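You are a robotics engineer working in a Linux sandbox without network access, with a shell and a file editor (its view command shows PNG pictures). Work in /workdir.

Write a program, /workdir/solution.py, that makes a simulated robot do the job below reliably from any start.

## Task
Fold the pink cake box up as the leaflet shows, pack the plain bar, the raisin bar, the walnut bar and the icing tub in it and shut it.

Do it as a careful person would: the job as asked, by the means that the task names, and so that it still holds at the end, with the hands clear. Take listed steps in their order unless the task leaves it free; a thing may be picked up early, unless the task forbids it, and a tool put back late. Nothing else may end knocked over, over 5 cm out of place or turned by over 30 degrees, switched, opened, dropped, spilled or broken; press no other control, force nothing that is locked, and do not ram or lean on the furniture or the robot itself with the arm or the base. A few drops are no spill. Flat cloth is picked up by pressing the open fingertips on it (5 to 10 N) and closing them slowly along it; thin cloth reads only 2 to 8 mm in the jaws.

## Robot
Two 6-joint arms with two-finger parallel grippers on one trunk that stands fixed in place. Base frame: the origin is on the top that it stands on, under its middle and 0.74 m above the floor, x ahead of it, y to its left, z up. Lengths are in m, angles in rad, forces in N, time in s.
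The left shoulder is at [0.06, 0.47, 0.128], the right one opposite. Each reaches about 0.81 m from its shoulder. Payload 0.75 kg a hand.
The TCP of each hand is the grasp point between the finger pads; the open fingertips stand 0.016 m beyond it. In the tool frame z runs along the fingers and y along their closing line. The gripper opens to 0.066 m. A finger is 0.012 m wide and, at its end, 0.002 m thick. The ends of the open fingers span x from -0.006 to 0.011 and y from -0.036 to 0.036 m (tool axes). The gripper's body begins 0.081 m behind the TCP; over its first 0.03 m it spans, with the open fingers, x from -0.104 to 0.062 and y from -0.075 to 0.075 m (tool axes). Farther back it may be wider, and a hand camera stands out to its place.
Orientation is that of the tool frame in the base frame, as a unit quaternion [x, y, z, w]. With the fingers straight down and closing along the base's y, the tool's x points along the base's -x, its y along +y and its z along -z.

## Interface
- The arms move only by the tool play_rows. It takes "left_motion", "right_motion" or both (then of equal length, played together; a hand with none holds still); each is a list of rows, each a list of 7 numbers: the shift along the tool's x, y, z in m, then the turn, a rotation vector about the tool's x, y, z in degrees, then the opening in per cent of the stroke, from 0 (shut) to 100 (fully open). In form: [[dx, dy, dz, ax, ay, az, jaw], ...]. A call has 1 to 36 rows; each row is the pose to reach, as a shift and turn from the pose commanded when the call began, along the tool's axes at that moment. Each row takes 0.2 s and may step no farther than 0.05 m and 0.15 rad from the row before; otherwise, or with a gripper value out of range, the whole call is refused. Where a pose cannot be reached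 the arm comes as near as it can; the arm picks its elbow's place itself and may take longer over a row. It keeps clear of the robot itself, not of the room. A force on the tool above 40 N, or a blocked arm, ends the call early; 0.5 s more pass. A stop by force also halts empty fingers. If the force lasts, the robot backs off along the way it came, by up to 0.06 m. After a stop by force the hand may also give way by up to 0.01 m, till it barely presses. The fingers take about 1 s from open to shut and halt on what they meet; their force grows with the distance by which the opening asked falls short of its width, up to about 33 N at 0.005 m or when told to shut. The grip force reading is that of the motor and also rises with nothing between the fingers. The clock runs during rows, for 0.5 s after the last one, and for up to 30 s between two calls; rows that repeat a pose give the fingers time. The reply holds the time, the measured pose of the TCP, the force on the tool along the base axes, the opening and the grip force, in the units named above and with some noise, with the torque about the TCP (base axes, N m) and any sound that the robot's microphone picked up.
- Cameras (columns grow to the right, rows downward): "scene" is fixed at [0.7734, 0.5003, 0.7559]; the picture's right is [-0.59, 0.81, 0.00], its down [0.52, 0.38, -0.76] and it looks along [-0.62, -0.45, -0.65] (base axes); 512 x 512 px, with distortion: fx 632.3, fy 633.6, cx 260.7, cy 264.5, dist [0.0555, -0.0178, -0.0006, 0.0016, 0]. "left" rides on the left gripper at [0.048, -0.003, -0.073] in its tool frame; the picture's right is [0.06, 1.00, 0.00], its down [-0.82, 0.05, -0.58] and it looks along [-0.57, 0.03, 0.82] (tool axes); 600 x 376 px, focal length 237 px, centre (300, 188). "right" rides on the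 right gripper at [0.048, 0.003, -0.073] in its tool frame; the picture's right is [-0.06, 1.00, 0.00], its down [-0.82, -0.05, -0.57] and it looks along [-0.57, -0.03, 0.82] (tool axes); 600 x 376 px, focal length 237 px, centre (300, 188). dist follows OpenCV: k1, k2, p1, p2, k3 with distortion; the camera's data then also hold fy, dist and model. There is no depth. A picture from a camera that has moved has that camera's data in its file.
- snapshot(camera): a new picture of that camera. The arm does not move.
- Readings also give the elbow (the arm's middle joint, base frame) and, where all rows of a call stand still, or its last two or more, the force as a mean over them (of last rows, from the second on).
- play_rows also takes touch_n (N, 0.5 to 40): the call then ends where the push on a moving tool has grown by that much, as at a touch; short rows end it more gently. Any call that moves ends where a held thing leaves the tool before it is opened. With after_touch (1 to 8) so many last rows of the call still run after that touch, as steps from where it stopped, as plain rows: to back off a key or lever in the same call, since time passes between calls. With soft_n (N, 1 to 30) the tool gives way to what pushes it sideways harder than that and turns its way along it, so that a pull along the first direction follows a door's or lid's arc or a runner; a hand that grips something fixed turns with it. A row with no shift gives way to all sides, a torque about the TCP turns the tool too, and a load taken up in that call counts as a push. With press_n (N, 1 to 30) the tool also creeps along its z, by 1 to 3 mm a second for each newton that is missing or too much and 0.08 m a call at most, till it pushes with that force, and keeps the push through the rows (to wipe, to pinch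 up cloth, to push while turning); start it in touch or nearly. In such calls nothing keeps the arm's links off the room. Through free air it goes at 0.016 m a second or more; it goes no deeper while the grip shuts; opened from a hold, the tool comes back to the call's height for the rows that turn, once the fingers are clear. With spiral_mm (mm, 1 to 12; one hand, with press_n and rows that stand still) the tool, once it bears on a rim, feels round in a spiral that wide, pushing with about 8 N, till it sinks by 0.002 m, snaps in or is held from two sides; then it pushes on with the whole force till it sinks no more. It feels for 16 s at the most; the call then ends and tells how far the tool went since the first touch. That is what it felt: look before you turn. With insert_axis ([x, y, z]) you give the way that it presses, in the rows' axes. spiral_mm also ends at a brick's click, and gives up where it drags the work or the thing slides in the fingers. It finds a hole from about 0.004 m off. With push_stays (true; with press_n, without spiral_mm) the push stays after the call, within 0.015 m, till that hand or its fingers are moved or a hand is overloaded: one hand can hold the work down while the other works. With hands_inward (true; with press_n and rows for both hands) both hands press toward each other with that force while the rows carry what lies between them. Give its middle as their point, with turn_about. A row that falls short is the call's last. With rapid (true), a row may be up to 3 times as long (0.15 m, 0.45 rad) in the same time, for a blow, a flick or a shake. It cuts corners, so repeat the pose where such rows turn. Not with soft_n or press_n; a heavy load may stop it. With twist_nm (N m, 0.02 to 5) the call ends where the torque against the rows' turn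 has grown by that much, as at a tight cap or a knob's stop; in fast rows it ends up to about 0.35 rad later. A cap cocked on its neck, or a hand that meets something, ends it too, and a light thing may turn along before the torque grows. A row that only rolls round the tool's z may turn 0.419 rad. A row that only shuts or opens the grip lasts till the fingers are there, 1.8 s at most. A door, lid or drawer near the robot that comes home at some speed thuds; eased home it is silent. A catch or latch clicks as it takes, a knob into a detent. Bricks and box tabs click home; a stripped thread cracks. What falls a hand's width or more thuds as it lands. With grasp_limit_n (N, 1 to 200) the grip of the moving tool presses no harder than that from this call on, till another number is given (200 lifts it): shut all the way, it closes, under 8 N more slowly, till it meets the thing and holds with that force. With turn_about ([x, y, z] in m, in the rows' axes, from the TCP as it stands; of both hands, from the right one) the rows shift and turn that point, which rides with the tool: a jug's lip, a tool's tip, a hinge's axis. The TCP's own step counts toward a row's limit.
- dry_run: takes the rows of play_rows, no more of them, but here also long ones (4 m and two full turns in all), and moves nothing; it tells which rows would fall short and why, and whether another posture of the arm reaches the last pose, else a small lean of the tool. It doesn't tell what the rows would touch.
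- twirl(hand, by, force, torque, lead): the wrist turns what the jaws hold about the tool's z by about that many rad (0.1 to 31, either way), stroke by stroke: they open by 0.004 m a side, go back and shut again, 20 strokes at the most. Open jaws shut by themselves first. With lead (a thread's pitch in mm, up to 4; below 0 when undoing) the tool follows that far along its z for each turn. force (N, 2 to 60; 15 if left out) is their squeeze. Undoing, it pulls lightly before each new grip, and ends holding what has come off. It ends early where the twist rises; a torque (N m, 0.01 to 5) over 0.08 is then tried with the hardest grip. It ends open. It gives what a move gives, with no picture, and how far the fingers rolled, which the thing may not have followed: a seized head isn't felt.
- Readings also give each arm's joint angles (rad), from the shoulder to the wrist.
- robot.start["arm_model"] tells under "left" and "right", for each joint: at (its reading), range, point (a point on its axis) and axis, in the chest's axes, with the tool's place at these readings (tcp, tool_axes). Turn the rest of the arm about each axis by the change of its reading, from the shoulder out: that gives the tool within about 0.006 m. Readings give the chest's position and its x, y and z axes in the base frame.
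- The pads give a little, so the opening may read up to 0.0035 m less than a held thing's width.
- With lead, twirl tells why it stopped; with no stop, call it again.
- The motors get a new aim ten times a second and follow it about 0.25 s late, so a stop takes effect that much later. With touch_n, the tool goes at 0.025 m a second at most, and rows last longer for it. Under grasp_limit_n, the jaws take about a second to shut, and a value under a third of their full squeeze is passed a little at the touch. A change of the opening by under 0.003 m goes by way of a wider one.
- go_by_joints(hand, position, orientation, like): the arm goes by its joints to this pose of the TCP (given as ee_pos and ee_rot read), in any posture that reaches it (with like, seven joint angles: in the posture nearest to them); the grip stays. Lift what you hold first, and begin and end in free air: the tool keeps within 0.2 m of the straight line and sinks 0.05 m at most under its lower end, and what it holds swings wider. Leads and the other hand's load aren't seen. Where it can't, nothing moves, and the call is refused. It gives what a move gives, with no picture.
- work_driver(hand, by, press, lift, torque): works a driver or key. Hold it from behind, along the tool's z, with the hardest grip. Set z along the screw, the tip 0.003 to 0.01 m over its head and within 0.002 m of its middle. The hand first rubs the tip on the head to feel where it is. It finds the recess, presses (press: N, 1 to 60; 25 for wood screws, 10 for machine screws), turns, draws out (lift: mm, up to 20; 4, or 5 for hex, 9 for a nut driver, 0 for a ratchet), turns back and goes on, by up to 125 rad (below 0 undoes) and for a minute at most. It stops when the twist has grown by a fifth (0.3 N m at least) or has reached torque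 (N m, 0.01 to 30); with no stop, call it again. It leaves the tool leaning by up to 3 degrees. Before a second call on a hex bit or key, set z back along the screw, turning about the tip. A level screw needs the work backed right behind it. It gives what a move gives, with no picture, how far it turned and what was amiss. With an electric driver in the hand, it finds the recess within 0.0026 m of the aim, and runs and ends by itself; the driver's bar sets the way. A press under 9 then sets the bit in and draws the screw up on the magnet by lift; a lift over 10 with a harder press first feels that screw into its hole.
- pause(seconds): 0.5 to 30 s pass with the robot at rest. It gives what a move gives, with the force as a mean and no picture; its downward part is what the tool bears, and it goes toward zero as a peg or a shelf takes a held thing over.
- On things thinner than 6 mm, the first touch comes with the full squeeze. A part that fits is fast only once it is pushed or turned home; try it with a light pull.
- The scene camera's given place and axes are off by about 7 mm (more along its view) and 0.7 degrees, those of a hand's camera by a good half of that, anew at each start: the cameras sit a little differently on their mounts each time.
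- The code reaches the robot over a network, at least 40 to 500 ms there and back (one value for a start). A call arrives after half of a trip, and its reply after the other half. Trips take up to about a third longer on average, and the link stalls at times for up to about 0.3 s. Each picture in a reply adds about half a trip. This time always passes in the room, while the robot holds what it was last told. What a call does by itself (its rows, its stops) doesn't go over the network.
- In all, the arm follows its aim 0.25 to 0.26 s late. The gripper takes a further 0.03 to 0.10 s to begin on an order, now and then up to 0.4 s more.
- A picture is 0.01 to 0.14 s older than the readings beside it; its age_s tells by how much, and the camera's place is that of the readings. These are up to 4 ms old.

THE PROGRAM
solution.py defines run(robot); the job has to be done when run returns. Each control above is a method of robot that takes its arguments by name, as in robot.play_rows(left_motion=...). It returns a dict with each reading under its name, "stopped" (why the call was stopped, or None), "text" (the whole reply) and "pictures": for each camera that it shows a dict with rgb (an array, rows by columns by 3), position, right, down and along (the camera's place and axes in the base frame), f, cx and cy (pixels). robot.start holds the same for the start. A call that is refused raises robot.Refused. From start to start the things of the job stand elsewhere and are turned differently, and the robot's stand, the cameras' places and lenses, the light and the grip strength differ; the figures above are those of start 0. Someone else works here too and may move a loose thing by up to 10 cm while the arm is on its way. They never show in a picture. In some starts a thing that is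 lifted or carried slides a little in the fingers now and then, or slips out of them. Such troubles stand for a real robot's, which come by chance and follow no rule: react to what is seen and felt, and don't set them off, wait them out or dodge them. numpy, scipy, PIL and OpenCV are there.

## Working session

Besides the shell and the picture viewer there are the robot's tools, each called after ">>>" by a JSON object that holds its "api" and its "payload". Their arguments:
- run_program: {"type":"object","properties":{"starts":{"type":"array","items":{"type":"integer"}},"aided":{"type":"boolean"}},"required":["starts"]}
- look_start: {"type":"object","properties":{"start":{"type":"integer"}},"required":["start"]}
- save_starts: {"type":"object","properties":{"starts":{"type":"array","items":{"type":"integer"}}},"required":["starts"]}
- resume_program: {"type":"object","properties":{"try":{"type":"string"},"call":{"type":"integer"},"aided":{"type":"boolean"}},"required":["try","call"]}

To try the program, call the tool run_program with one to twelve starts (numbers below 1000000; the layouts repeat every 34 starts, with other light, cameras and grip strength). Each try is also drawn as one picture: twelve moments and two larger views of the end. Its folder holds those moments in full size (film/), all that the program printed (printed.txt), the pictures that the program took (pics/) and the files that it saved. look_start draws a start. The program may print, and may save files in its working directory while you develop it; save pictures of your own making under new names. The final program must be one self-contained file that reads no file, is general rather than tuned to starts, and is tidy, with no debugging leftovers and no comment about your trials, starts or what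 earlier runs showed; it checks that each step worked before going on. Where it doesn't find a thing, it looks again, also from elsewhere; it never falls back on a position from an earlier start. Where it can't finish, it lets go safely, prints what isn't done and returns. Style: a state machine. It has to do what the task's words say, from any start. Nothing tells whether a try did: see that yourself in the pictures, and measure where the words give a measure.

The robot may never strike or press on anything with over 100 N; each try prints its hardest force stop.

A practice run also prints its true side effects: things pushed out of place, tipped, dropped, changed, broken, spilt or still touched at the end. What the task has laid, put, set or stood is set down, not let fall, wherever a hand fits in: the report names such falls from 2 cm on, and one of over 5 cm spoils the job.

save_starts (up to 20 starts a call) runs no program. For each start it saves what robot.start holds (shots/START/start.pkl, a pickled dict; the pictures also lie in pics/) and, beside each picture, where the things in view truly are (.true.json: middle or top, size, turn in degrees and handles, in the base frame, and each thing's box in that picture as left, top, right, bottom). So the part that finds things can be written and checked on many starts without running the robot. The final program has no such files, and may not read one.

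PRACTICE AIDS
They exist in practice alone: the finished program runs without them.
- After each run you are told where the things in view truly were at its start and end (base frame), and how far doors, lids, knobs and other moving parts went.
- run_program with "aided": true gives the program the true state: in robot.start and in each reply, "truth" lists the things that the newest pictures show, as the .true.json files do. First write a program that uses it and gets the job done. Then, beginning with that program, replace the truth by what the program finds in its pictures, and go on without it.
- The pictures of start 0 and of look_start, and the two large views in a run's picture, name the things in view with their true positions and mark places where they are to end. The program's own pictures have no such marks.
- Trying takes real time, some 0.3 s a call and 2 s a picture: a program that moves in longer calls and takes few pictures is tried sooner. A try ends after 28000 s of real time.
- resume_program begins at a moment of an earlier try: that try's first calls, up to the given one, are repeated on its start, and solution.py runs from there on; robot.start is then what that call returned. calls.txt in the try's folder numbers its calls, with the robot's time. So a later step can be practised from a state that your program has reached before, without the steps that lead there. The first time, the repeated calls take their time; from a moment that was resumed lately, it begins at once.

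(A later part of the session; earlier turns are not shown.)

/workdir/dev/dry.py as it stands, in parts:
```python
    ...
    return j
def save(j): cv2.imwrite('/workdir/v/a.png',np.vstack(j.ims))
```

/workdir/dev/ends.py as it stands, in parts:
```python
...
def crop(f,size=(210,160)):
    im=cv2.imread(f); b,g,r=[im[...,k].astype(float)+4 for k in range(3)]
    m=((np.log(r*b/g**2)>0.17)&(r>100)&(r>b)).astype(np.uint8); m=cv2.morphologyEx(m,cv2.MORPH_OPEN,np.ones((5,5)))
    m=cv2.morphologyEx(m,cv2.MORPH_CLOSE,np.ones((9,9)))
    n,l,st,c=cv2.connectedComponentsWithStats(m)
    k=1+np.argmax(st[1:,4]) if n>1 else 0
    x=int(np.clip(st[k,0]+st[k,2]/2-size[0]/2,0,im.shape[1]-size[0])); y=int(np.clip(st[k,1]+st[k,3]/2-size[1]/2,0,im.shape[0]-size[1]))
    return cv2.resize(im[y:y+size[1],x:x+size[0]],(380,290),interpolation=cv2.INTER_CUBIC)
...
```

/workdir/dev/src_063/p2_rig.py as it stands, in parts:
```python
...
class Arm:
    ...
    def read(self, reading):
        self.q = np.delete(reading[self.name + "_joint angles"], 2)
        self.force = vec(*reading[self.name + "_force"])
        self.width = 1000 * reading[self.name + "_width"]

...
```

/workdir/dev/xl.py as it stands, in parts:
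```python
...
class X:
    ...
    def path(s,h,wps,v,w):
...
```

>>> {"api": "run_program", "payload": {"starts": [1202,1203,1204,1205,1206,1207,1208,1209,1210,1211,1232,1233]}}

```text
start 1202: the program ran to its end; ended at 1230 s after 587 calls; force stops 0; side effects: none; picture: runs/065_start1202/film.png
truly, at the start (base frame, m): pink cake box middle [0.168, -0.125, 0.001], turned 85.0 degrees; plain bar middle [0.207, 0.283, 0.02], turned 98.0 degrees; pink cake box inside top [0.164, -0.125, 0.002], turned 85.0 degrees; raisin bar middle [0.134, 0.288, 0.02], turned 90.0 degrees; walnut bar middle [0.064, 0.27, 0.02], turned 99.0 degrees; icing tub middle [-0.005, 0.268, 0.021], turned 95.0 degrees; pink cake box right front ear middle [0.266, -0.013, 0.001], turned to -0.0 degrees (shut 90.0, open 0.0); pink cake box right wall top middle [0.182, 0.029, 0.001], turned to 0.0 degrees (shut 90.0, open 0.0); pink cake box right outer wall middle [0.179, -0.001, 0.001], turned to 0.0 degrees (shut 90.0, open 0.0); pink cake box right inner wall middle [0.184, 0.06, 0.001], turned to 0.0 degrees (shut 90.0, open 0.0); pink cake box front wall middle [0.257, -0.133, 0.001], turned to 0.0 degrees (shut 90.0, open 0.0); pink cake box back wall middle [0.079, -0.117, 0.001], turned to -0.0 degrees (shut 90.0, open 0.0); pink cake box left front ear middle [0.245, -0.253, 0.001], turned to -0.0 degrees (shut 90.0, open 0.0); pink cake box left outer wall middle [0.157, -0.249, 0.001], turned to 0.0 degrees (shut 90.0, open 0.0); small cutting board middle [0.102, 0.278, 0.005], turned 95.0 degrees; pink cake box left wall top middle [0.154, -0.28, 0.001], turned to 0.0 degrees (shut 90.0, open 0.0)
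truly, at the end (base frame, m): 
truly, parts that move: pink cake box right front ear turns from 90 (shut) to 0 (open) degrees: -0 at the start, -27.7 to 156 on the way, 89.5 at the end; pink cake box right wall top turns from 90 (shut) to 0 (open) degrees: 0 at the start, 0 to 102.4 on the way, 90.9 at the end; pink cake box right outer wall turns from 90 (shut) to 0 (open) degrees: 0 at the start, -0.2 to 90.4 on the way, 89.5 at the end; pink cake box right inner wall turns from 90 (shut) to 0 (open) degrees: 0 at the start, -0.1 to 105.5 on the way, 88.4 at the end; pink cake box front wall turns from 90 (shut) to 0 (open) degrees: 0 at the start, -0.6 to 149.9 on the way, 88.3 at the end; pink cake box back wall turns from 90 (shut) to 0 (open) degrees: -0 at the start, -1.2 to 157.7 on the way, 86.6 at the end; pink cake box left front ear turns from 90 (shut) to 0 (open) degrees: -0 at the start, -27.7 to 153.2 on the way, 89.5 at the end; pink cake box left outer wall turns from 90 (shut) to 0 (open) degrees: 0 at the start, -0.2 to 90.5 on the way, 89.5 at the end
The box is folded, packed and shut.

start 1203: the program ran to its end; ended at 1375 s after 580 calls; force stops 0; side effects: none; picture: runs/065_start1203/film.png
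truly, at the start (base frame, m): pink cake box middle [0.193, -0.041, 0.001], turned 68.0 degrees; plain bar middle [0.229, 0.267, 0.02], turned 81.0 degrees; pink cake box inside top [0.189, -0.039, 0.002], turned 68.0 degrees; raisin bar middle [0.161, 0.293, 0.02], turned 73.0 degrees; walnut bar middle [0.088, 0.297, 0.02], turned 82.0 degrees; icing tub middle [0.022, 0.316, 0.021], turned 78.0 degrees; pink cake box right front ear middle [0.32, 0.037, 0.001], turned to -0.0 degrees (shut 90.0, open 0.0); pink cake box right outer wall middle [0.24, 0.075, 0.001], turned to 0.0 degrees (shut 90.0, open 0.0); pink cake box front wall middle [0.275, -0.075, 0.001], turned to 0.0 degrees (shut 90.0, open 0.0); pink cake box right wall top middle [0.252, 0.103, 0.001], turned to 0.0 degrees (shut 90.0, open 0.0); pink cake box right inner wall middle [0.263, 0.131, 0.001], turned to 0.0 degrees (shut 90.0, open 0.0); pink cake box right back ear middle [0.157, 0.104, 0.001], turned to 0.0 degrees (shut 90.0, open 0.0); pink cake box back wall middle [0.11, -0.007, 0.001], turned to -0.0 degrees (shut 90.0, open 0.0); pink cake box left front ear middle [0.228, -0.185, 0.001], turned to -0.0 degrees (shut 90.0, open 0.0); pink cake box left outer wall middle [0.145, -0.156, 0.001], turned to 0.0 degrees (shut 90.0, open 0.0); pink cake box left wall top middle [0.134, -0.184, 0.001], turned to 0.0 degrees (shut 90.0, open 0.0)
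truly, at the end (base frame, m): 
truly, parts that move: pink cake box right front ear turns from 90 (shut) to 0 (open) degrees: -0 at the start, -26.3 to 154.8 on the way, 89.5 at the end; pink cake box right outer wall turns from 90 (shut) to 0 (open) degrees: 0 at the start, -0.2 to 90.4 on the way, 89.5 at the end; pink cake box front wall turns from 90 (shut) to 0 (open) degrees: 0 at the start, -0.6 to 148.4 on the way, 88.4 at the end; pink cake box right wall top turns from 90 (shut) to 0 (open) degrees: 0 at the start, 0 to 102.7 on the way, 88.3 at the end; pink cake box right inner wall turns from 90 (shut) to 0 (open) degrees: 0 at the start, 0 to 106.6 on the way, 90.9 at the end; pink cake box right back ear turns from 90 (shut) to 0 (open) degrees: 0 at the start, -60.4 to 148 on the way, 89.5 at the end; pink cake box back wall turns from 90 (shut) to 0 (open) degrees: -0 at the start, -0.9 to 157.8 on the way, 86.8 at the end; pink cake box left front ear turns from 90 (shut) to 0 (open) degrees: -0 at the start, -26.3 to 154.8 on the way, 89.5 at the end
The box is folded, packed and shut.

start 1204: the program ran to its end; ended at 1165 s after 526 calls; force stops 0; side effects: none; picture: runs/065_start1204/film.png
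truly, at the start (base frame, m): pink cake box middle [0.195, -0.048, 0.001], turned 84.0 degrees; plain bar middle [0.266, 0.288, 0.02], turned 89.0 degrees; pink cake box inside top [0.191, -0.048, 0.002], turned 84.0 degrees; raisin bar middle [0.195, 0.304, 0.02], turned 81.0 degrees; walnut bar middle [0.122, 0.297, 0.02], turned 90.0 degrees; icing tub middle [0.054, 0.306, 0.021], turned 86.0 degrees; small cutting board middle [0.162, 0.299, 0.005], turned 86.0 degrees; pink cake box left front ear middle [0.271, -0.177, 0.001], turned to -0.0 degrees (shut 90.0, open 0.0); pink cake box left inner wall middle [0.176, -0.233, 0.001], turned to 0.0 degrees (shut 90.0, open 0.0); pink cake box right inner wall middle [0.214, 0.137, 0.001], turned to 0.0 degrees (shut 90.0, open 0.0); pink cake box left wall top middle [0.18, -0.203, 0.001], turned to 0.0 degrees (shut 90.0, open 0.0); pink cake box right wall top middle [0.211, 0.106, 0.001], turned to 0.0 degrees (shut 90.0, open 0.0); pink cake box left outer wall middle [0.183, -0.172, 0.001], turned to 0.0 degrees (shut 90.0, open 0.0); pink cake box right front ear middle [0.295, 0.063, 0.001], turned to -0.0 degrees (shut 90.0, open 0.0); pink cake box right outer wall middle [0.208, 0.076, 0.001], turned to 0.0 degrees (shut 90.0, open 0.0)
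truly, at the end (base frame, m): small cutting board middle [0.162, 0.299, 0.005], turned 86.0 degrees
truly, parts that move: pink cake box left front ear turns from 90 (shut) to 0 (open) degrees: -0 at the start, -41.9 to 155.9 on the way, 89.5 at the end; pink cake box left inner wall turns from 90 (shut) to 0 (open) degrees: 0 at the start, 0 to 107.5 on the way, 91.5 at the end; pink cake box right inner wall turns from 90 (shut) to 0 (open) degrees: 0 at the start, 0 to 105.1 on the way, 90 at the end; pink cake box left wall top turns from 90 (shut) to 0 (open) degrees: 0 at the start, -0.4 to 102 on the way, 87.8 at the end; pink cake box right wall top turns from 90 (shut) to 0 (open) degrees: 0 at the start, 0 to 103.4 on the way, 89.3 at the end; pink cake box left outer wall turns from 90 (shut) to 0 (open) degrees: 0 at the start, -0.4 to 90.5 on the way, 89.5 at the end; pink cake box right front ear turns from 90 (shut) to 0 (open) degrees: -0 at the start, -41.9 to 153.2 on the way, 89.5 at the end; pink cake box right outer wall turns from 90 (shut) to 0 (open) degrees: 0 at the start, -0.1 to 90.4 on the way, 89.5 at the end
The box is folded, packed and shut.

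start 1205: the program ran to its end; ended at 1131 s after 525 calls; force stops 0; side effects: none; picture: runs/065_start1205/film.png
truly, at the start (base frame, m): pink cake box middle [0.151, -0.134, 0.001], turned 92.0 degrees; plain bar middle [0.22, 0.264, 0.02], turned 81.0 degrees; pink cake box inside top [0.147, -0.134, 0.002], turned 92.0 degrees; raisin bar middle [0.153, 0.291, 0.02], turned 73.0 degrees; walnut bar middle [0.08, 0.294, 0.02], turned 82.0 degrees; icing tub middle [0.013, 0.314, 0.021], turned 78.0 degrees; small cutting board middle [0.119, 0.291, 0.005], turned 78.0 degrees; pink cake box left front ear middle [0.243, -0.251, 0.001], turned to -0.0 degrees (shut 90.0, open 0.0); pink cake box left inner wall middle [0.158, -0.32, 0.001], turned to 0.0 degrees (shut 90.0, open 0.0); pink cake box left wall top middle [0.157, -0.289, 0.001], turned to 0.0 degrees (shut 90.0, open 0.0); pink cake box left outer wall middle [0.155, -0.258, 0.001], turned to 0.0 degrees (shut 90.0, open 0.0); pink cake box front wall middle [0.24, -0.131, 0.001], turned to 0.0 degrees (shut 90.0, open 0.0); pink cake box left back ear middle [0.067, -0.258, 0.001], turned to 0.0 degrees (shut 90.0, open 0.0)
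truly, at the end (base frame, m): 
truly, parts that move: pink cake box left front ear turns from 90 (shut) to 0 (open) degrees: -0 at the start, -27 to 157.2 on the way, 89.5 at the end; pink cake box left inner wall turns from 90 (shut) to 0 (open) degrees: 0 at the start, 0 to 106.8 on the way, 91.7 at the end; pink cake box left wall top turns from 90 (shut) to 0 (open) degrees: 0 at the start, 0 to 103.1 on the way, 87.6 at the end; pink cake box left outer wall turns from 90 (shut) to 0 (open) degrees: 0 at the start, 0 to 90.5 on the way, 89.5 at the end; pink cake box front wall turns from 90 (shut) to 0 (open) degrees: 0 at the start, -1 to 148.7 on the way, 88.2 at the end; pink cake box left back ear turns from 90 (shut) to 0 (open) degrees: 0 at the start, -53.8 to 153 on the way, 89.5 at the end; pink cake box back wall turns from 90 (shut) to 0 (open) degrees: -0 at the start, -1 to 158 on the way, 86.5 at the end; pink cake box right front ear turns from 90 (shut) to 0 (open) degrees: -0 at the start, -27 to 153 on the way, 89.5 at the end
The box is folded, packed and shut.

start 1206: the program ran to its end; ended at 1233 s after 598 calls; force stops 0; side effects: none; picture: runs/065_start1206/film.png
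truly, at the start (base frame, m): pink cake box middle [0.225, -0.061, 0.001], turned 84.0 degrees; plain bar middle [0.27, 0.255, 0.02], turned 81.0 degrees; pink cake box inside top [0.221, -0.06, 0.002], turned 84.0 degrees; raisin bar middle [0.202, 0.281, 0.02], turned 73.0 degrees; walnut bar middle [0.129, 0.284, 0.02], turned 82.0 degrees; icing tub middle [0.062, 0.303, 0.021], turned 78.0 degrees; pink cake box right front ear middle [0.325, 0.05, 0.001], turned to -0.0 degrees (shut 90.0, open 0.0); pink cake box right outer wall middle [0.238, 0.063, 0.001], turned to 0.0 degrees (shut 90.0, open 0.0); pink cake box right wall top middle [0.241, 0.094, 0.001], turned to 0.0 degrees (shut 90.0, open 0.0); pink cake box front wall middle [0.314, -0.07, 0.001], turned to 0.0 degrees (shut 90.0, open 0.0); pink cake box right inner wall middle [0.244, 0.124, 0.001], turned to 0.0 degrees (shut 90.0, open 0.0); pink cake box right back ear middle [0.15, 0.068, 0.001], turned to 0.0 degrees (shut 90.0, open 0.0); pink cake box back wall middle [0.136, -0.052, 0.001], turned to -0.0 degrees (shut 90.0, open 0.0); pink cake box left front ear middle [0.301, -0.189, 0.001], turned to -0.0 degrees (shut 90.0, open 0.0); pink cake box left outer wall middle [0.213, -0.185, 0.001], turned to 0.0 degrees (shut 90.0, open 0.0); pink cake box right lid wing middle [0.057, 0.065, 0.001], turned to 0.0 degrees (shut 90.0, open 0.0)
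truly, at the end (base frame, m): 
truly, parts that move: pink cake box right front ear turns from 90 (shut) to 0 (open) degrees: -0 at the start, -29.8 to 158.5 on the way, 89.5 at the end; pink cake box right outer wall turns from 90 (shut) to 0 (open) degrees: 0 at the start, -0.1 to 90.4 on the way, 89.5 at the end; pink cake box right wall top turns from 90 (shut) to 0 (open) degrees: 0 at the start, 0 to 100.6 on the way, 88.8 at the end; pink cake box front wall turns from 90 (shut) to 0 (open) degrees: 0 at the start, -0.9 to 150.6 on the way, 88.6 at the end; pink cake box right inner wall turns from 90 (shut) to 0 (open) degrees: 0 at the start, 0 to 107 on the way, 90.4 at the end; pink cake box right back ear turns from 90 (shut) to 0 (open) degrees: 0 at the start, -59.4 to 149.3 on the way, 89.5 at the end; pink cake box back wall turns from 90 (shut) to 0 (open) degrees: -0 at the start, -1.3 to 157.5 on the way, 87 at the end; pink cake box left front ear turns from 90 (shut) to 0 (open) degrees: -0 at the start, -29.8 to 153.4 on the way, 89.5 at the end
The box is folded, packed and shut.

start 1207: the program ran to its end; ended at 1261 s after 612 calls; force stops 0; side effects: none; picture: runs/065_start1207/film.png
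truly, at the start (base frame, m): pink cake box middle [0.176, -0.056, 0.001], turned 64.0 degrees; plain bar middle [0.217, 0.297, 0.02], turned 93.0 degrees; pink cake box inside top [0.173, -0.054, 0.002], turned 64.0 degrees; raisin bar middle [0.145, 0.308, 0.02], turned 85.0 degrees; walnut bar middle [0.073, 0.296, 0.02], turned 94.0 degrees; icing tub middle [0.004, 0.301, 0.021], turned 90.0 degrees; pink cake box left front ear middle [0.202, -0.203, 0.001], turned to -0.0 degrees (shut 90.0, open 0.0); small cutting board middle [0.112, 0.301, 0.005], turned 90.0 degrees; pink cake box left inner wall middle [0.094, -0.222, 0.001], turned to 0.0 degrees (shut 90.0, open 0.0); pink cake box left wall top middle [0.107, -0.195, 0.001], turned to 0.0 degrees (shut 90.0, open 0.0); pink cake box front wall middle [0.256, -0.096, 0.001], turned to 0.0 degrees (shut 90.0, open 0.0)
truly, at the end (base frame, m): 
truly, parts that move: pink cake box left front ear turns from 90 (shut) to 0 (open) degrees: -0 at the start, -18.6 to 154.3 on the way, 89.5 at the end; pink cake box left inner wall turns from 90 (shut) to 0 (open) degrees: 0 at the start, 0 to 106.2 on the way, 88.7 at the end; pink cake box left wall top turns from 90 (shut) to 0 (open) degrees: 0 at the start, 0 to 103.7 on the way, 90.6 at the end; pink cake box front wall turns from 90 (shut) to 0 (open) degrees: 0 at the start, -1 to 145.8 on the way, 86.5 at the end; pink cake box left outer wall turns from 90 (shut) to 0 (open) degrees: 0 at the start, -0.3 to 90.5 on the way, 89.5 at the end; pink cake box left back ear turns from 90 (shut) to 0 (open) degrees: 0 at the start, -50.8 to 150.6 on the way, 89.5 at the end; pink cake box back wall turns from 90 (shut) to 0 (open) degrees: -0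 at the start, -1.5 to 157.6 on the way, 86.8 at the end; pink cake box right front ear turns from 90 (shut) to 0 (open) degrees: -0 at the start, -18.6 to 153.4 on the way, 89.5 at the end
Trying to crease the tuck: the right hand does not get to its place
The box is folded, packed and shut.

start 1208: the program ran to its end; ended at 1210 s after 571 calls; force stops 1, the hardest at 40 N; side effects: none; picture: runs/065_start1208/film.png
truly, at the start (base frame, m): pink cake box middle [0.25, -0.026, 0.001], turned 84.0 degrees; plain bar middle [0.277, 0.312, 0.02], turned 93.0 degrees; pink cake box inside top [0.246, -0.026, 0.002], turned 84.0 degrees; raisin bar middle [0.205, 0.324, 0.02], turned 85.0 degrees; walnut bar middle [0.133, 0.312, 0.02], turned 94.0 degrees; icing tub middle [0.064, 0.317, 0.021], turned 90.0 degrees; small cutting board middle [0.172, 0.317, 0.005], turned 90.0 degrees; pink cake box left inner wall middle [0.231, -0.211, 0.001], turned to 0.0 degrees (shut 90.0, open 0.0); pink cake box left front ear middle [0.325, -0.155, 0.001], turned to -0.0 degrees (shut 90.0, open 0.0); pink cake box left wall top middle [0.234, -0.181, 0.001], turned to 0.0 degrees (shut 90.0, open 0.0); pink cake box right inner wall middle [0.268, 0.158, 0.001], turned to 0.0 degrees (shut 90.0, open 0.0); pink cake box left outer wall middle [0.237, -0.15, 0.001], turned to 0.0 degrees (shut 90.0, open 0.0); pink cake box right wall top middle [0.265, 0.128, 0.001], turned to 0.0 degrees (shut 90.0, open 0.0)
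truly, at the end (base frame, m): small cutting board middle [0.172, 0.317, 0.005], turned 90.0 degrees
truly, parts that move: pink cake box left inner wall turns from 90 (shut) to 0 (open) degrees: 0 at the start, 0 to 105.6 on the way, 91.5 at the end; pink cake box left front ear turns from 90 (shut) to 0 (open) degrees: -0 at the start, -16.2 to 156.7 on the way, 89.5 at the end; pink cake box left wall top turns from 90 (shut) to 0 (open) degrees: 0 at the start, 0 to 102.3 on the way, 87.8 at the end; pink cake box right inner wall turns from 90 (shut) to 0 (open) degrees: 0 at the start, 0 to 104.7 on the way, 91 at the end; pink cake box left outer wall turns from 90 (shut) to 0 (open) degrees: 0 at the start, -0.3 to 90.5 on the way, 89.5 at the end; pink cake box right wall top turns from 90 (shut) to 0 (open) degrees: 0 at the start, 0 to 102.3 on the way, 88.3 at the end; pink cake box left back ear turns from 90 (shut) to 0 (open) degrees: 0 at the start, -51 to 147 on the way, 89.5 at the end; pink cake box front wall turns from 90 (shut) to 0 (open) degrees: 0 at the start, -0.9 to 145.1 on the way, 86.1 at the end
The box is folded, packed and shut.

start 1209: the program ran to its end; ended at 1253 s after 548 calls; force stops 0; side effects: none; picture: runs/065_start1209/film.png
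truly, at the start (base frame, m): pink cake box middle [0.138, -0.133, 0.001], turned 105.0 degrees; plain bar middle [0.237, 0.271, 0.02], turned 96.0 degrees; pink cake box inside top [0.134, -0.134, 0.002], turned 105.0 degrees; raisin bar middle [0.165, 0.279, 0.02], turned 88.0 degrees; walnut bar middle [0.093, 0.264, 0.02], turned 97.0 degrees; icing tub middle [0.024, 0.265, 0.021], turned 93.0 degrees; pink cake box left inner wall middle [0.186, -0.312, 0.001], turned to 0.0 degrees (shut 90.0, open 0.0); pink cake box left front ear middle [0.254, -0.226, 0.001], turned to -0.0 degrees (shut 90.0, open 0.0); pink cake box left wall top middle [0.178, -0.283, 0.001], turned to 0.0 degrees (shut 90.0, open 0.0); pink cake box left outer wall middle [0.17, -0.253, 0.001], turned to 0.0 degrees (shut 90.0, open 0.0); small cutting board middle [0.132, 0.271, 0.005], turned 93.0 degrees; pink cake box left back ear middle [0.084, -0.272, 0.001], turned to 0.0 degrees (shut 90.0, open 0.0); pink cake box front wall middle [0.224, -0.11, 0.001], turned to 0.0 degrees (shut 90.0, open 0.0)
truly, at the end (base frame, m): 
truly, parts that move: pink cake box left inner wall turns from 90 (shut) to 0 (open) degrees: 0 at the start, -0.1 to 105.1 on the way, 90.8 at the end; pink cake box left front ear turns from 90 (shut) to 0 (open) degrees: -0 at the start, -27.6 to 154.9 on the way, 89.5 at the end; pink cake box left wall top turns from 90 (shut) to 0 (open) degrees: 0 at the start, 0 to 103.8 on the way, 88.5 at the end; pink cake box left outer wall turns from 90 (shut) to 0 (open) degrees: 0 at the start, -0.2 to 90.5 on the way, 89.5 at the end; pink cake box left back ear turns from 90 (shut) to 0 (open) degrees: 0 at the start, -54.6 to 151.5 on the way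, 89.5 at the end; pink cake box front wall turns from 90 (shut) to 0 (open) degrees: 0 at the start, -0.8 to 148.9 on the way, 88.2 at the end; pink cake box back wall turns from 90 (shut) to 0 (open) degrees: -0 at the start, -1 to 157.8 on the way, 87.4 at the end; pink cake box right front ear turns from 90 (shut) to 0 (open) degrees: -0 at the start, -27.6 to 154.7 on the way, 89.5 at the end
The box is folded, packed and shut.

start 1210: the program ran to its end; ended at 1380 s after 563 calls; force stops 0; side effects: none; picture: runs/065_start1210/film.png
truly, at the start (base frame, m): pink cake box middle [0.198, -0.093, 0.001], turned 124.0 degrees; plain bar middle [0.284, 0.305, 0.02], turned 100.0 degrees; pink cake box inside top [0.195, -0.096, 0.002], turned 124.0 degrees; raisin bar middle [0.211, 0.308, 0.02], turned 92.0 degrees; walnut bar middle [0.141, 0.287, 0.02], turned 101.0 degrees; icing tub middle [0.072, 0.284, 0.021], turned 97.0 degrees; pink cake box front wall middle [0.272, -0.044, 0.001], turned to 0.0 degrees (shut 90.0, open 0.0); pink cake box right front ear middle [0.204, 0.056, 0.001], turned to -0.0 degrees (shut 90.0, open 0.0); pink cake box left front ear middle [0.338, -0.144, 0.001], turned to -0.0 degrees (shut 90.0, open 0.0); pink cake box right outer wall middle [0.128, 0.01, 0.001], turned to 0.0 degrees (shut 90.0, open 0.0); pink cake box right wall top middle [0.111, 0.035, 0.001], turned to 0.0 degrees (shut 90.0, open 0.0); pink cake box right inner wall middle [0.094, 0.061, 0.001], turned to 0.0 degrees (shut 90.0, open 0.0); pink cake box left outer wall middle [0.268, -0.197, 0.001], turned to 0.0 degrees (shut 90.0, open 0.0); pink cake box back wall middle [0.124, -0.143, 0.001], turned to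 -0.0 degrees (shut 90.0, open 0.0); pink cake box left wall top middle [0.285, -0.222, 0.001], turned to 0.0 degrees (shut 90.0, open 0.0); pink cake box right back ear middle [0.058, -0.043, 0.001], turned to 0.0 degrees (shut 90.0, open 0.0)
truly, at the end (base frame, m): small cutting board middle [0.179, 0.297, 0.005], turned 97.0 degrees
truly, parts that move: pink cake box front wall turns from 90 (shut) to 0 (open) degrees: 0 at the start, -0.7 to 146.5 on the way, 86.8 at the end; pink cake box right front ear turns from 90 (shut) to 0 (open) degrees: -0 at the start, -20.7 to 153.3 on the way, 89.5 at the end; pink cake box left front ear turns from 90 (shut) to 0 (open) degrees: -0 at the start, -20.7 to 154.7 on the way, 89.5 at the end; pink cake box right outer wall turns from 90 (shut) to 0 (open) degrees: 0 at the start, -0.1 to 90.4 on the way, 89.5 at the end; pink cake box right wall top turns from 90 (shut) to 0 (open) degrees: 0 at the start, 0 to 102 on the way, 88.8 at the end; pink cake box right inner wall turns from 90 (shut) to 0 (open) degrees: 0 at the start, 0 to 106 on the way, 90.5 at the end; pink cake box left outer wall turns from 90 (shut) to 0 (open) degrees: 0 at the start, -0.1 to 90.4 on the way, 89.5 at the end; pink cake box back wall turns from 90 (shut) to 0 (open) degrees: -0 at the start, -1.2 to 157.7 on the way, 86.9 at the end
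Trying to pack the icing tub: stopped in row 9 (left hand): the held thing left the tool; the commanded pose is now the measured one
The box is folded, packed and shut.

start 1211: the program ran to its end; ended at 1415 s after 621 calls; force stops 1, the hardest at 40 N; side effects: none; picture: runs/065_start1211/film.png
truly, at the start (base frame, m): pink cake box middle [0.243, -0.042, 0.001], turned 73.0 degrees; plain bar middle [0.221, 0.234, 0.02], turned 76.0 degrees; pink cake box inside top [0.239, -0.04, 0.002], turned 73.0 degrees; raisin bar middle [0.156, 0.266, 0.02], turned 68.0 degrees; walnut bar middle [0.083, 0.275, 0.02], turned 77.0 degrees; icing tub middle [0.019, 0.3, 0.021], turned 73.0 degrees; pink cake box right outer wall middle [0.278, 0.078, 0.001], turned to 0.0 degrees (shut 90.0, open 0.0); pink cake box right front ear middle [0.361, 0.049, 0.001], turned to -0.0 degrees (shut 90.0, open 0.0); pink cake box front wall middle [0.328, -0.067, 0.001], turned to 0.0 degrees (shut 90.0, open 0.0); pink cake box right wall top middle [0.287, 0.107, 0.001], turned to 0.0 degrees (shut 90.0, open 0.0); pink cake box right inner wall middle [0.296, 0.136, 0.001], turned to 0.0 degrees (shut 90.0, open 0.0); pink cake box right back ear middle [0.193, 0.099, 0.001], turned to 0.0 degrees (shut 90.0, open 0.0); pink cake box back wall middle [0.157, -0.016, 0.001], turned to -0.0 degrees (shut 90.0, open 0.0); pink cake box left outer wall middle [0.207, -0.161, 0.001], turned to 0.0 degrees (shut 90.0, open 0.0); pink cake box left front ear middle [0.292, -0.182, 0.001], turned to -0.0 degrees (shut 90.0, open 0.0); pink cake box right lid wing middle [0.101, 0.114, 0.001], turned to 0.0 degrees (shut 90.0, open 0.0)
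truly, at the end (base frame, m): 
truly, parts that move: pink cake box right outer wall turns from 90 (shut) to 0 (open) degrees: 0 at the start, -0.1 to 90.4 on the way, 89.5 at the end; pink cake box right front ear turns from 90 (shut) to 0 (open) degrees: -0 at the start, -27.7 to 153.8 on the way, 89.5 at the end; pink cake box front wall turns from 90 (shut) to 0 (open) degrees: 0 at the start, -0.7 to 150 on the way, 87.8 at the end; pink cake box right wall top turns from 90 (shut) to 0 (open) degrees: 0 at the start, 0 to 103.2 on the way, 88.2 at the end; pink cake box right inner wall turns from 90 (shut) to 0 (open) degrees: 0 at the start, 0 to 105.7 on the way, 91.1 at the end; pink cake box right back ear turns from 90 (shut) to 0 (open) degrees: 0 at the start, -34.9 to 147.1 on the way, 89.5 at the end; pink cake box back wall turns from 90 (shut) to 0 (open) degrees: -0 at the start, -0.8 to 157.7 on the way, 87.1 at the end; pink cake box left outer wall turns from 90 (shut) to 0 (open) degrees: 0 at the start, -0.5 to 90.5 on the way, 89.5 at the end
Trying to pack the plain bar: stopped in row 12 (left hand): the held thing left the tool; the commanded pose is now the measured one
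Trying to pack the walnut bar: stopped in row 12 (left hand): the held thing left the tool; the commanded pose is now the measured one
The box is folded, packed and shut.

start 1232: the program ran to its end; ended at 1177 s after 558 calls; force stops 0; side effects: none; picture: runs/065_start1232/film.png
truly, at the start (base frame, m): pink cake box middle [0.171, -0.114, 0.001], turned 82.0 degrees; plain bar middle [0.224, 0.305, 0.02], turned 109.0 degrees; pink cake box inside top [0.167, -0.114, 0.002], turned 82.0 degrees; raisin bar middle [0.151, 0.297, 0.02], turned 101.0 degrees; walnut bar middle [0.085, 0.266, 0.02], turned 110.0 degrees; icing tub middle [0.017, 0.252, 0.021], turned 106.0 degrees; pink cake box left front ear middle [0.241, -0.246, 0.001], turned to -0.0 degrees (shut 90.0, open 0.0); pink cake box left inner wall middle [0.144, -0.298, 0.001], turned to 0.0 degrees (shut 90.0, open 0.0); pink cake box left wall top middle [0.149, -0.268, 0.001], turned to 0.0 degrees (shut 90.0, open 0.0); pink cake box left outer wall middle [0.153, -0.237, 0.001], turned to 0.0 degrees (shut 90.0, open 0.0); small cutting board middle [0.121, 0.281, 0.005], turned 106.0 degrees; pink cake box front wall middle [0.259, -0.127, 0.001], turned to 0.0 degrees (shut 90.0, open 0.0)
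truly, at the end (base frame, m): 
truly, parts that move: pink cake box left front ear turns from 90 (shut) to 0 (open) degrees: -0 at the start, -27.7 to 154.4 on the way, 89.5 at the end; pink cake box left inner wall turns from 90 (shut) to 0 (open) degrees: 0 at the start, 0 to 105.7 on the way, 90.6 at the end; pink cake box left wall top turns from 90 (shut) to 0 (open) degrees: 0 at the start, 0 to 103.6 on the way, 88.7 at the end; pink cake box left outer wall turns from 90 (shut) to 0 (open) degrees: 0 at the start, -0.1 to 90.4 on the way, 89.5 at the end; pink cake box front wall turns from 90 (shut) to 0 (open) degrees: 0 at the start, -0.8 to 149.3 on the way, 88.3 at the end; pink cake box left back ear turns from 90 (shut) to 0 (open) degrees: 0 at the start, -53.6 to 149.1 on the way, 89.5 at the end; pink cake box back wall turns from 90 (shut) to 0 (open) degrees: -0 at the start, -1.2 to 158.1 on the way, 86.9 at the end; pink cake box right front ear turns from 90 (shut) to 0 (open) degrees: -0 at the start, -27.7 to 156.2 on the way, 89.5 at the end
The box is folded, packed and shut.

start 1233: the program ran to its end; ended at 1259 s after 604 calls; force stops 0; side effects: none; picture: runs/065_start1233/film.png
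truly, at the start (base frame, m): pink cake box middle [0.242, -0.075, 0.001], turned 73.0 degrees; plain bar middle [0.269, 0.298, 0.02], turned 89.0 degrees; pink cake box inside top [0.238, -0.074, 0.002], turned 73.0 degrees; raisin bar middle [0.198, 0.315, 0.02], turned 81.0 degrees; walnut bar middle [0.125, 0.308, 0.02], turned 90.0 degrees; icing tub middle [0.057, 0.318, 0.021], turned 86.0 degrees; pink cake box left front ear middle [0.29, -0.216, 0.001], turned to -0.0 degrees (shut 90.0, open 0.0); pink cake box left inner wall middle [0.187, -0.252, 0.001], turned to 0.0 degrees (shut 90.0, open 0.0); pink cake box left wall top middle [0.196, -0.223, 0.001], turned to 0.0 degrees (shut 90.0, open 0.0); small cutting board middle [0.165, 0.31, 0.005], turned 86.0 degrees; pink cake box left outer wall middle [0.205, -0.194, 0.001], turned to 0.0 degrees (shut 90.0, open 0.0); pink cake box front wall middle [0.327, -0.101, 0.001], turned to 0.0 degrees (shut 90.0, open 0.0); pink cake box right inner wall middle [0.296, 0.102, 0.001], turned to 0.0 degrees (shut 90.0, open 0.0)
truly, at the end (base frame, m): small cutting board middle [0.165, 0.31, 0.005], turned 86.0 degrees
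truly, parts that move: pink cake box left front ear turns from 90 (shut) to 0 (open) degrees: -0 at the start, -23.7 to 153.7 on the way, 89.5 at the end; pink cake box left inner wall turns from 90 (shut) to 0 (open) degrees: 0 at the start, 0 to 105.5 on the way, 90.4 at the end; pink cake box left wall top turns from 90 (shut) to 0 (open) degrees: 0 at the start, -0.7 to 103 on the way, 88.8 at the end; pink cake box left outer wall turns from 90 (shut) to 0 (open) degrees: 0 at the start, -0.4 to 90.5 on the way, 89.5 at the end; pink cake box front wall turns from 90 (shut) to 0 (open) degrees: 0 at the start, -0.7 to 147.5 on the way, 89.4 at the end; pink cake box right inner wall turns from 90 (shut) to 0 (open) degrees: 0 at the start, 0 to 105.9 on the way, 89.2 at the end; pink cake box left back ear turns from 90 (shut) to 0 (open) degrees: 0 at the start, -48.6 to 146.7 on the way, 89.5 at the end; pink cake box back wall turns from 90 (shut) to 0 (open) degrees: -0 at the start, -1.1 to 157.1 on the way, 91.4 at the end
The box is folded, packed and shut.
```

```bash
cd /workdir; OMP_NUM_THREADS=1 python dev/ends.py 065; cmp solution.py dev/solution_065.py && echo same; for s in runs/065_*; do echo $s $(ls $s/pics | grep png | tail -n 9 | tr '\n' ' '); done; cat dev/ends.py
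```

```text
same
runs/065_start1202 558_right.png 559_left.png 561_scene.png 586_right.png 587_left.png 589_scene.png 628_right.png 629_left.png 631_scene.png
runs/065_start1203 556_right.png 557_left.png 559_scene.png 585_right.png 586_left.png 588_scene.png 629_right.png 630_left.png 632_scene.png
runs/065_start1204 500_right.png 501_left.png 503_scene.png 528_right.png 529_left.png 531_scene.png 570_right.png 571_left.png 573_scene.png
runs/065_start1205 497_right.png 498_left.png 500_scene.png 526_right.png 527_left.png 529_scene.png 567_right.png 568_left.png 570_scene.png
runs/065_start1206 572_right.png 573_left.png 575_scene.png 600_right.png 601_left.png 603_scene.png 643_right.png 644_left.png 646_scene.png
runs/065_start1207 585_right.png 586_left.png 588_scene.png 610_right.png 611_left.png 614_scene.png 654_right.png 655_left.png 657_scene.png
runs/065_start1208 546_right.png 547_left.png 549_scene.png 576_right.png 577_left.png 579_scene.png 616_right.png 617_left.png 619_scene.png
runs/065_start1209 535_right.png 536_left.png 538_scene.png 576_right.png 577_left.png 579_scene.png 592_right.png 593_left.png 595_scene.png
runs/065_start1210 541_right.png 542_left.png 544_scene.png 570_right.png 571_left.png 573_scene.png 608_right.png 609_left.png 611_scene.png
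runs/065_start1211 600_right.png 601_left.png 603_scene.png 627_right.png 629_left.png 631_scene.png 667_right.png 668_left.png 670_scene.png
runs/065_start1232 546_right.png 547_left.png 549_scene.png 586_right.png 587_left.png 589_scene.png 602_right.png 603_left.png 605_scene.png
runs/065_start1233 620_right.png 621_left.png 623_scene.png 635_right.png 636_left.png 638_scene.png 649_right.png 650_left.png 652_scene.png
"""ends.py run : montages of the last hand-camera pictures (shut) and those before (packed)"""
import sys,glob,os,cv2,numpy as np
def crop(f,size=(210,160)):
    im=cv2.imread(f); b,g,r=[im[...,k].astype(float)+4 for k in range(3)]
    m=((np.log(r*b/g**2)>0.17)&(r>100)&(r>b)).astype(np.uint8); m=cv2.morphologyEx(m,cv2.MORPH_OPEN,np.ones((5,5)))
    m=cv2.morphologyEx(m,cv2.MORPH_CLOSE,np.ones((9,9)))
    n,l,st,c=cv2.connectedComponentsWithStats(m)
    k=1+np.argmax(st[1:,4]) if n>1 else 0
    x=int(np.clip(st[k,0]+st[k,2]/2-size[0]/2,0,im.shape[1]-size[0])); y=int(np.clip(st[k,1]+st[k,3]/2-size[1]/2,0,im.shape[0]-size[1]))
    return cv2.resize(im[y:y+size[1],x:x+size[0]],(380,290),interpolation=cv2.INTER_CUBIC)
run=sys.argv[1]; tiles={'shut':[],'packed':[]}
for d in sorted(glob.glob(f'/workdir/runs/{run}_*')):
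    P={c:sorted(glob.glob(f'{d}/pics/*_{c}.png'),key=lambda f:int(os.path.basename(f).split('_')[0])) for c in('left','right','scene')}
    a=np.hstack([crop(P['left'][-1]),crop(P['right'][-1])]); cv2.putText(a,d[-4:],(3,18),0,0.7,(0,255,255),2); tiles['shut'].append(a)
    a=crop(P['scene'][-2],(170,130)); cv2.putText(a,d[-4:],(3,18),0,0.7,(0,255,255),2); tiles['packed'].append(a)
def grid(T,c): 
    T=T+[np.zeros_like(T[0])]*(-len(T)%c); return np.vstack([np.hstack(T[k:k+c]) for k in range(0,len(T),c)])
cv2.imwrite('/workdir/v/shut_a.png',grid(tiles['shut'][:6],2))
if len(tiles['shut'])>6: cv2.imwrite('/workdir/v/shut_b.png',grid(tiles['shut'][6:],2))
cv2.imwrite('/workdir/v/packed.png',grid(tiles['packed'],4))
```

View /workdir/v/packed.png

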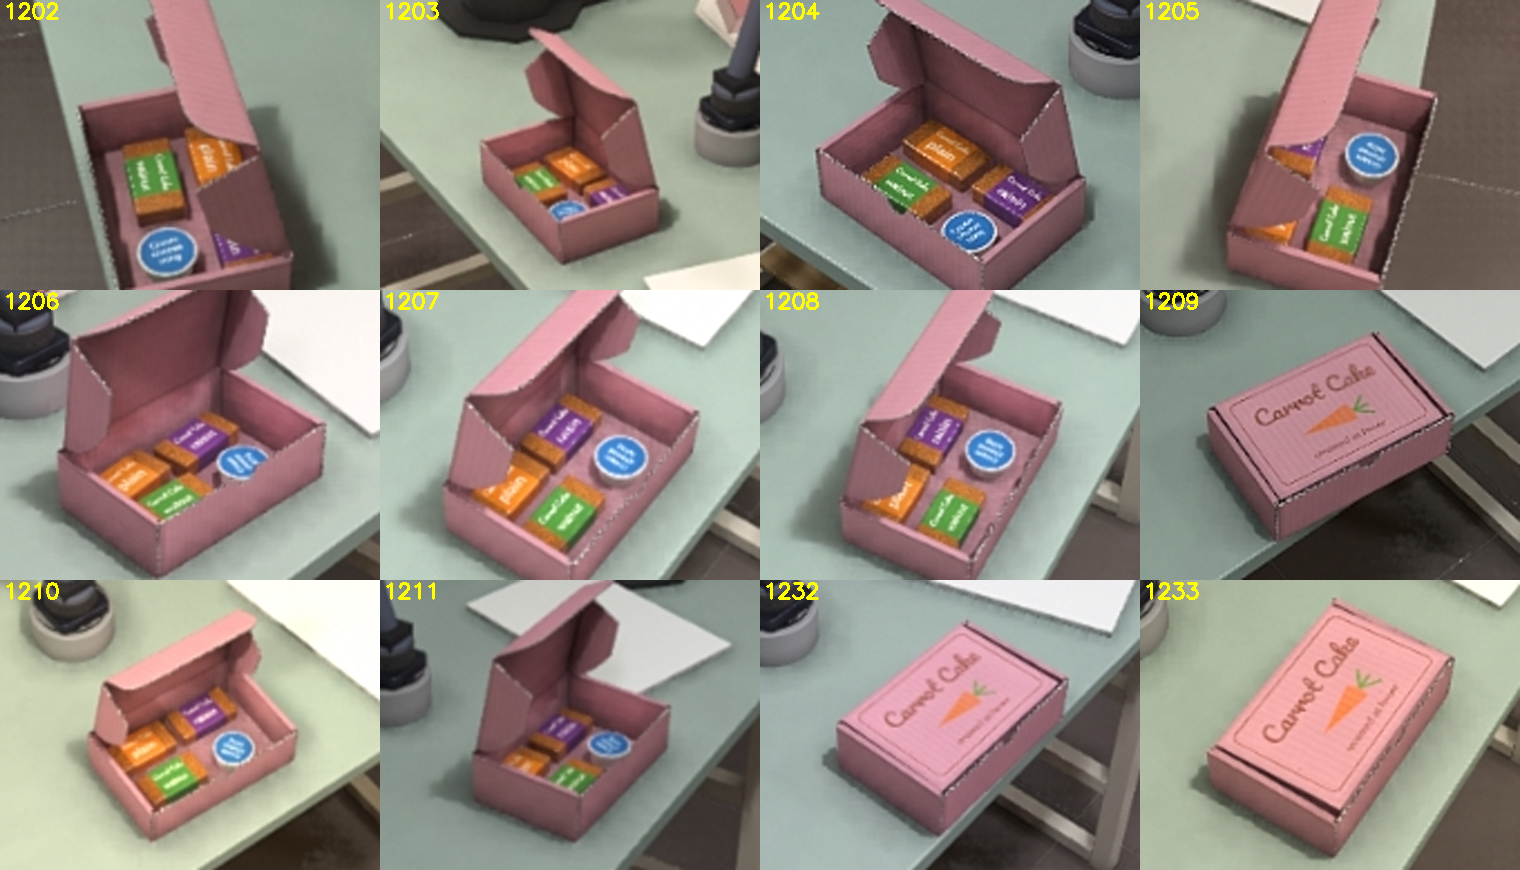

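View /workdir/v/shut_a.png

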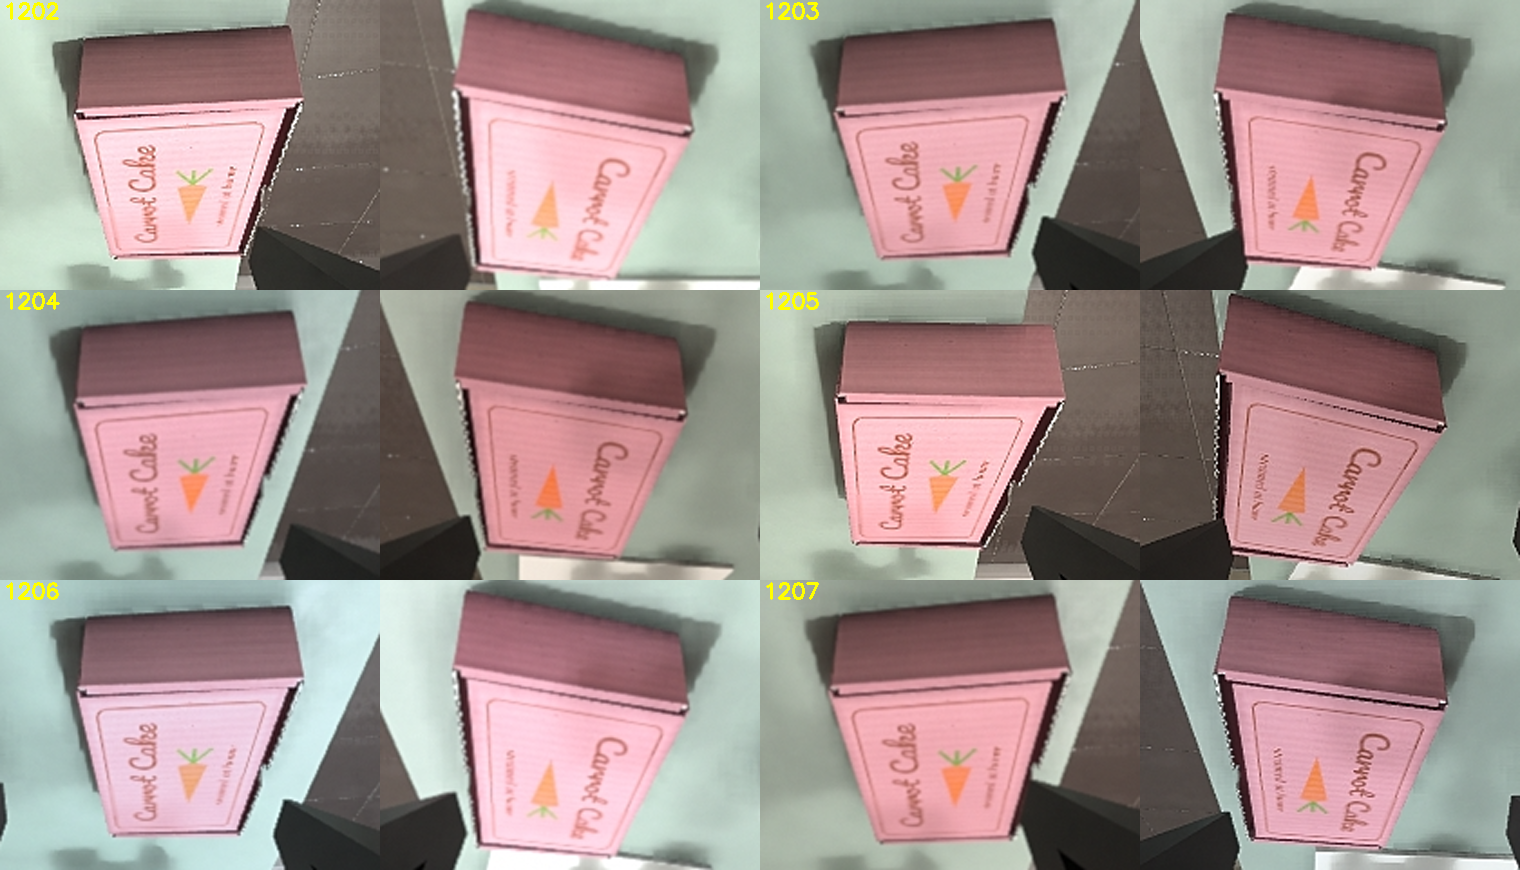

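View /workdir/v/shut_b.png

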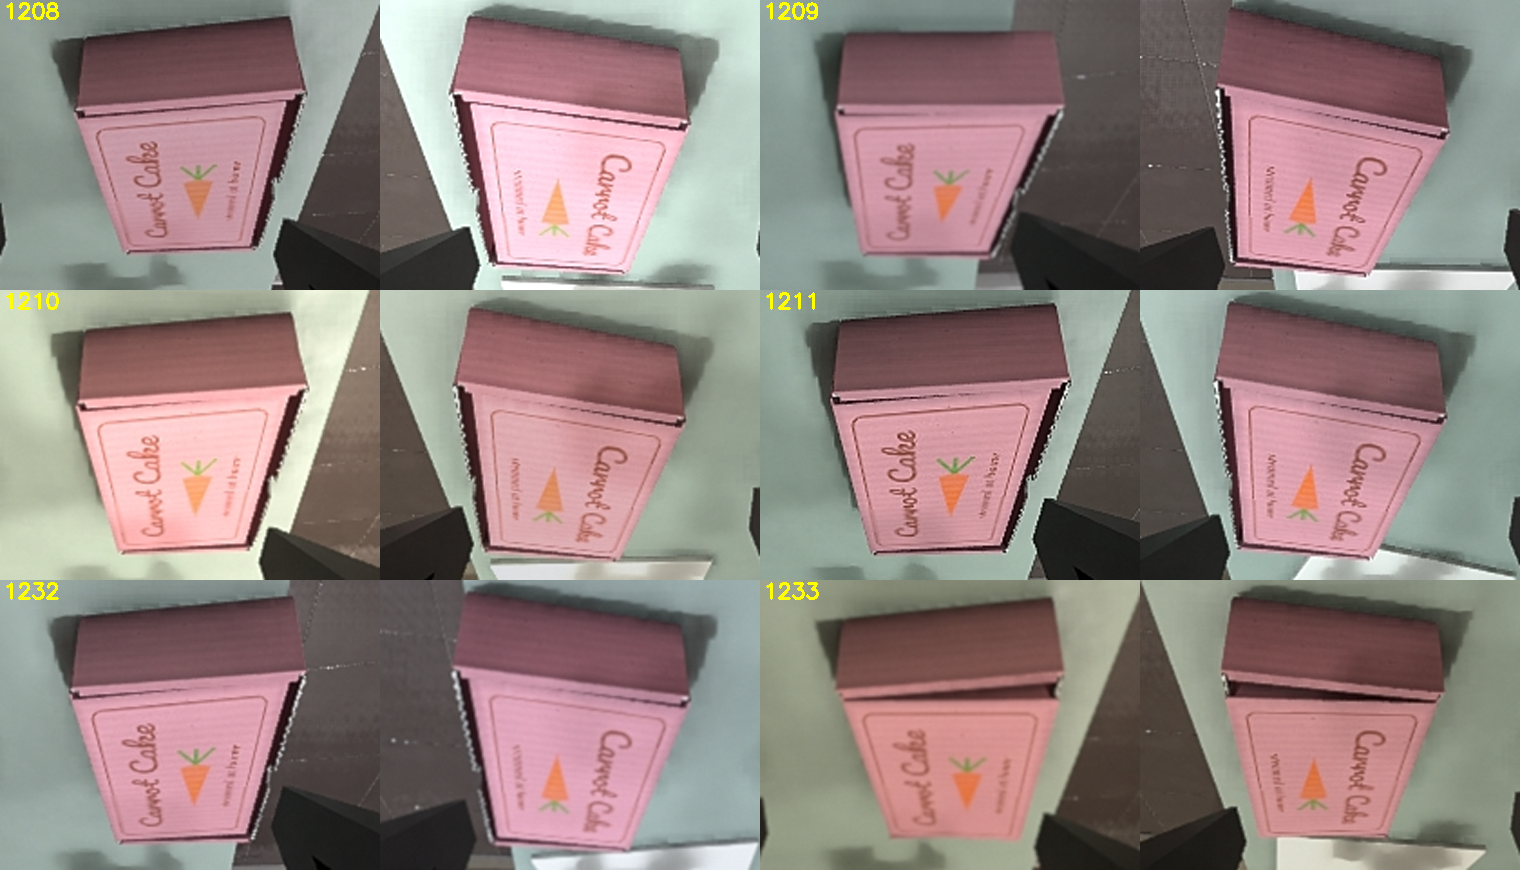

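```bash
cd /workdir; cat > /tmp/m.py <<'E'
import re,glob,cv2,numpy as np,os
src=open('/workdir/dev/ends.py').read(); exec(src[src.index('def crop'):src.index('run=sys')])
def P(d,c): return sorted(glob.glob(f'/workdir/runs/{d}/pics/*_{c}.png'))
def lab(a,t): cv2.putText(a,t,(3,18),0,0.7,(0,255,255),2); return a
r1=[lab(crop(P(f'065_start{s}','scene')[k],(170,130)),f'{s} {k}') for s,k in((1209,-3),(1232,-3),(1233,-4),(1233,-1))]
old=[os.path.basename(d) for s in(1131,1165) for d in glob.glob(f'/workdir/runs/*_start{s}')]
r2=[lab(crop(P(d,'right')[-1]),d) for d in old[:2]]+[lab(crop(P('065_start1233','right')[k]),f'1233 {k}') for k in(-3,-1)]
cv2.imwrite('/workdir/v/a.png',np.vstack([np.hstack(r1),np.hstack(r2)]))
E
python /tmp/m.py
```

```text
(no output)
```

View /workdir/v/a.png

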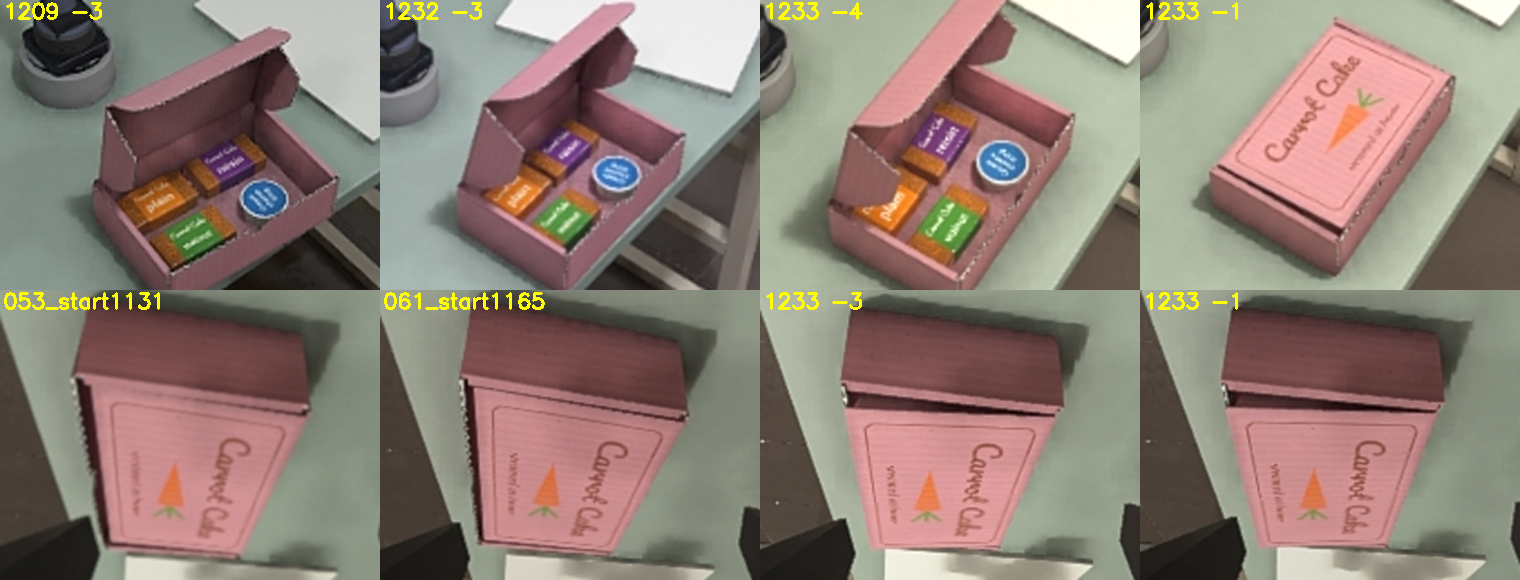

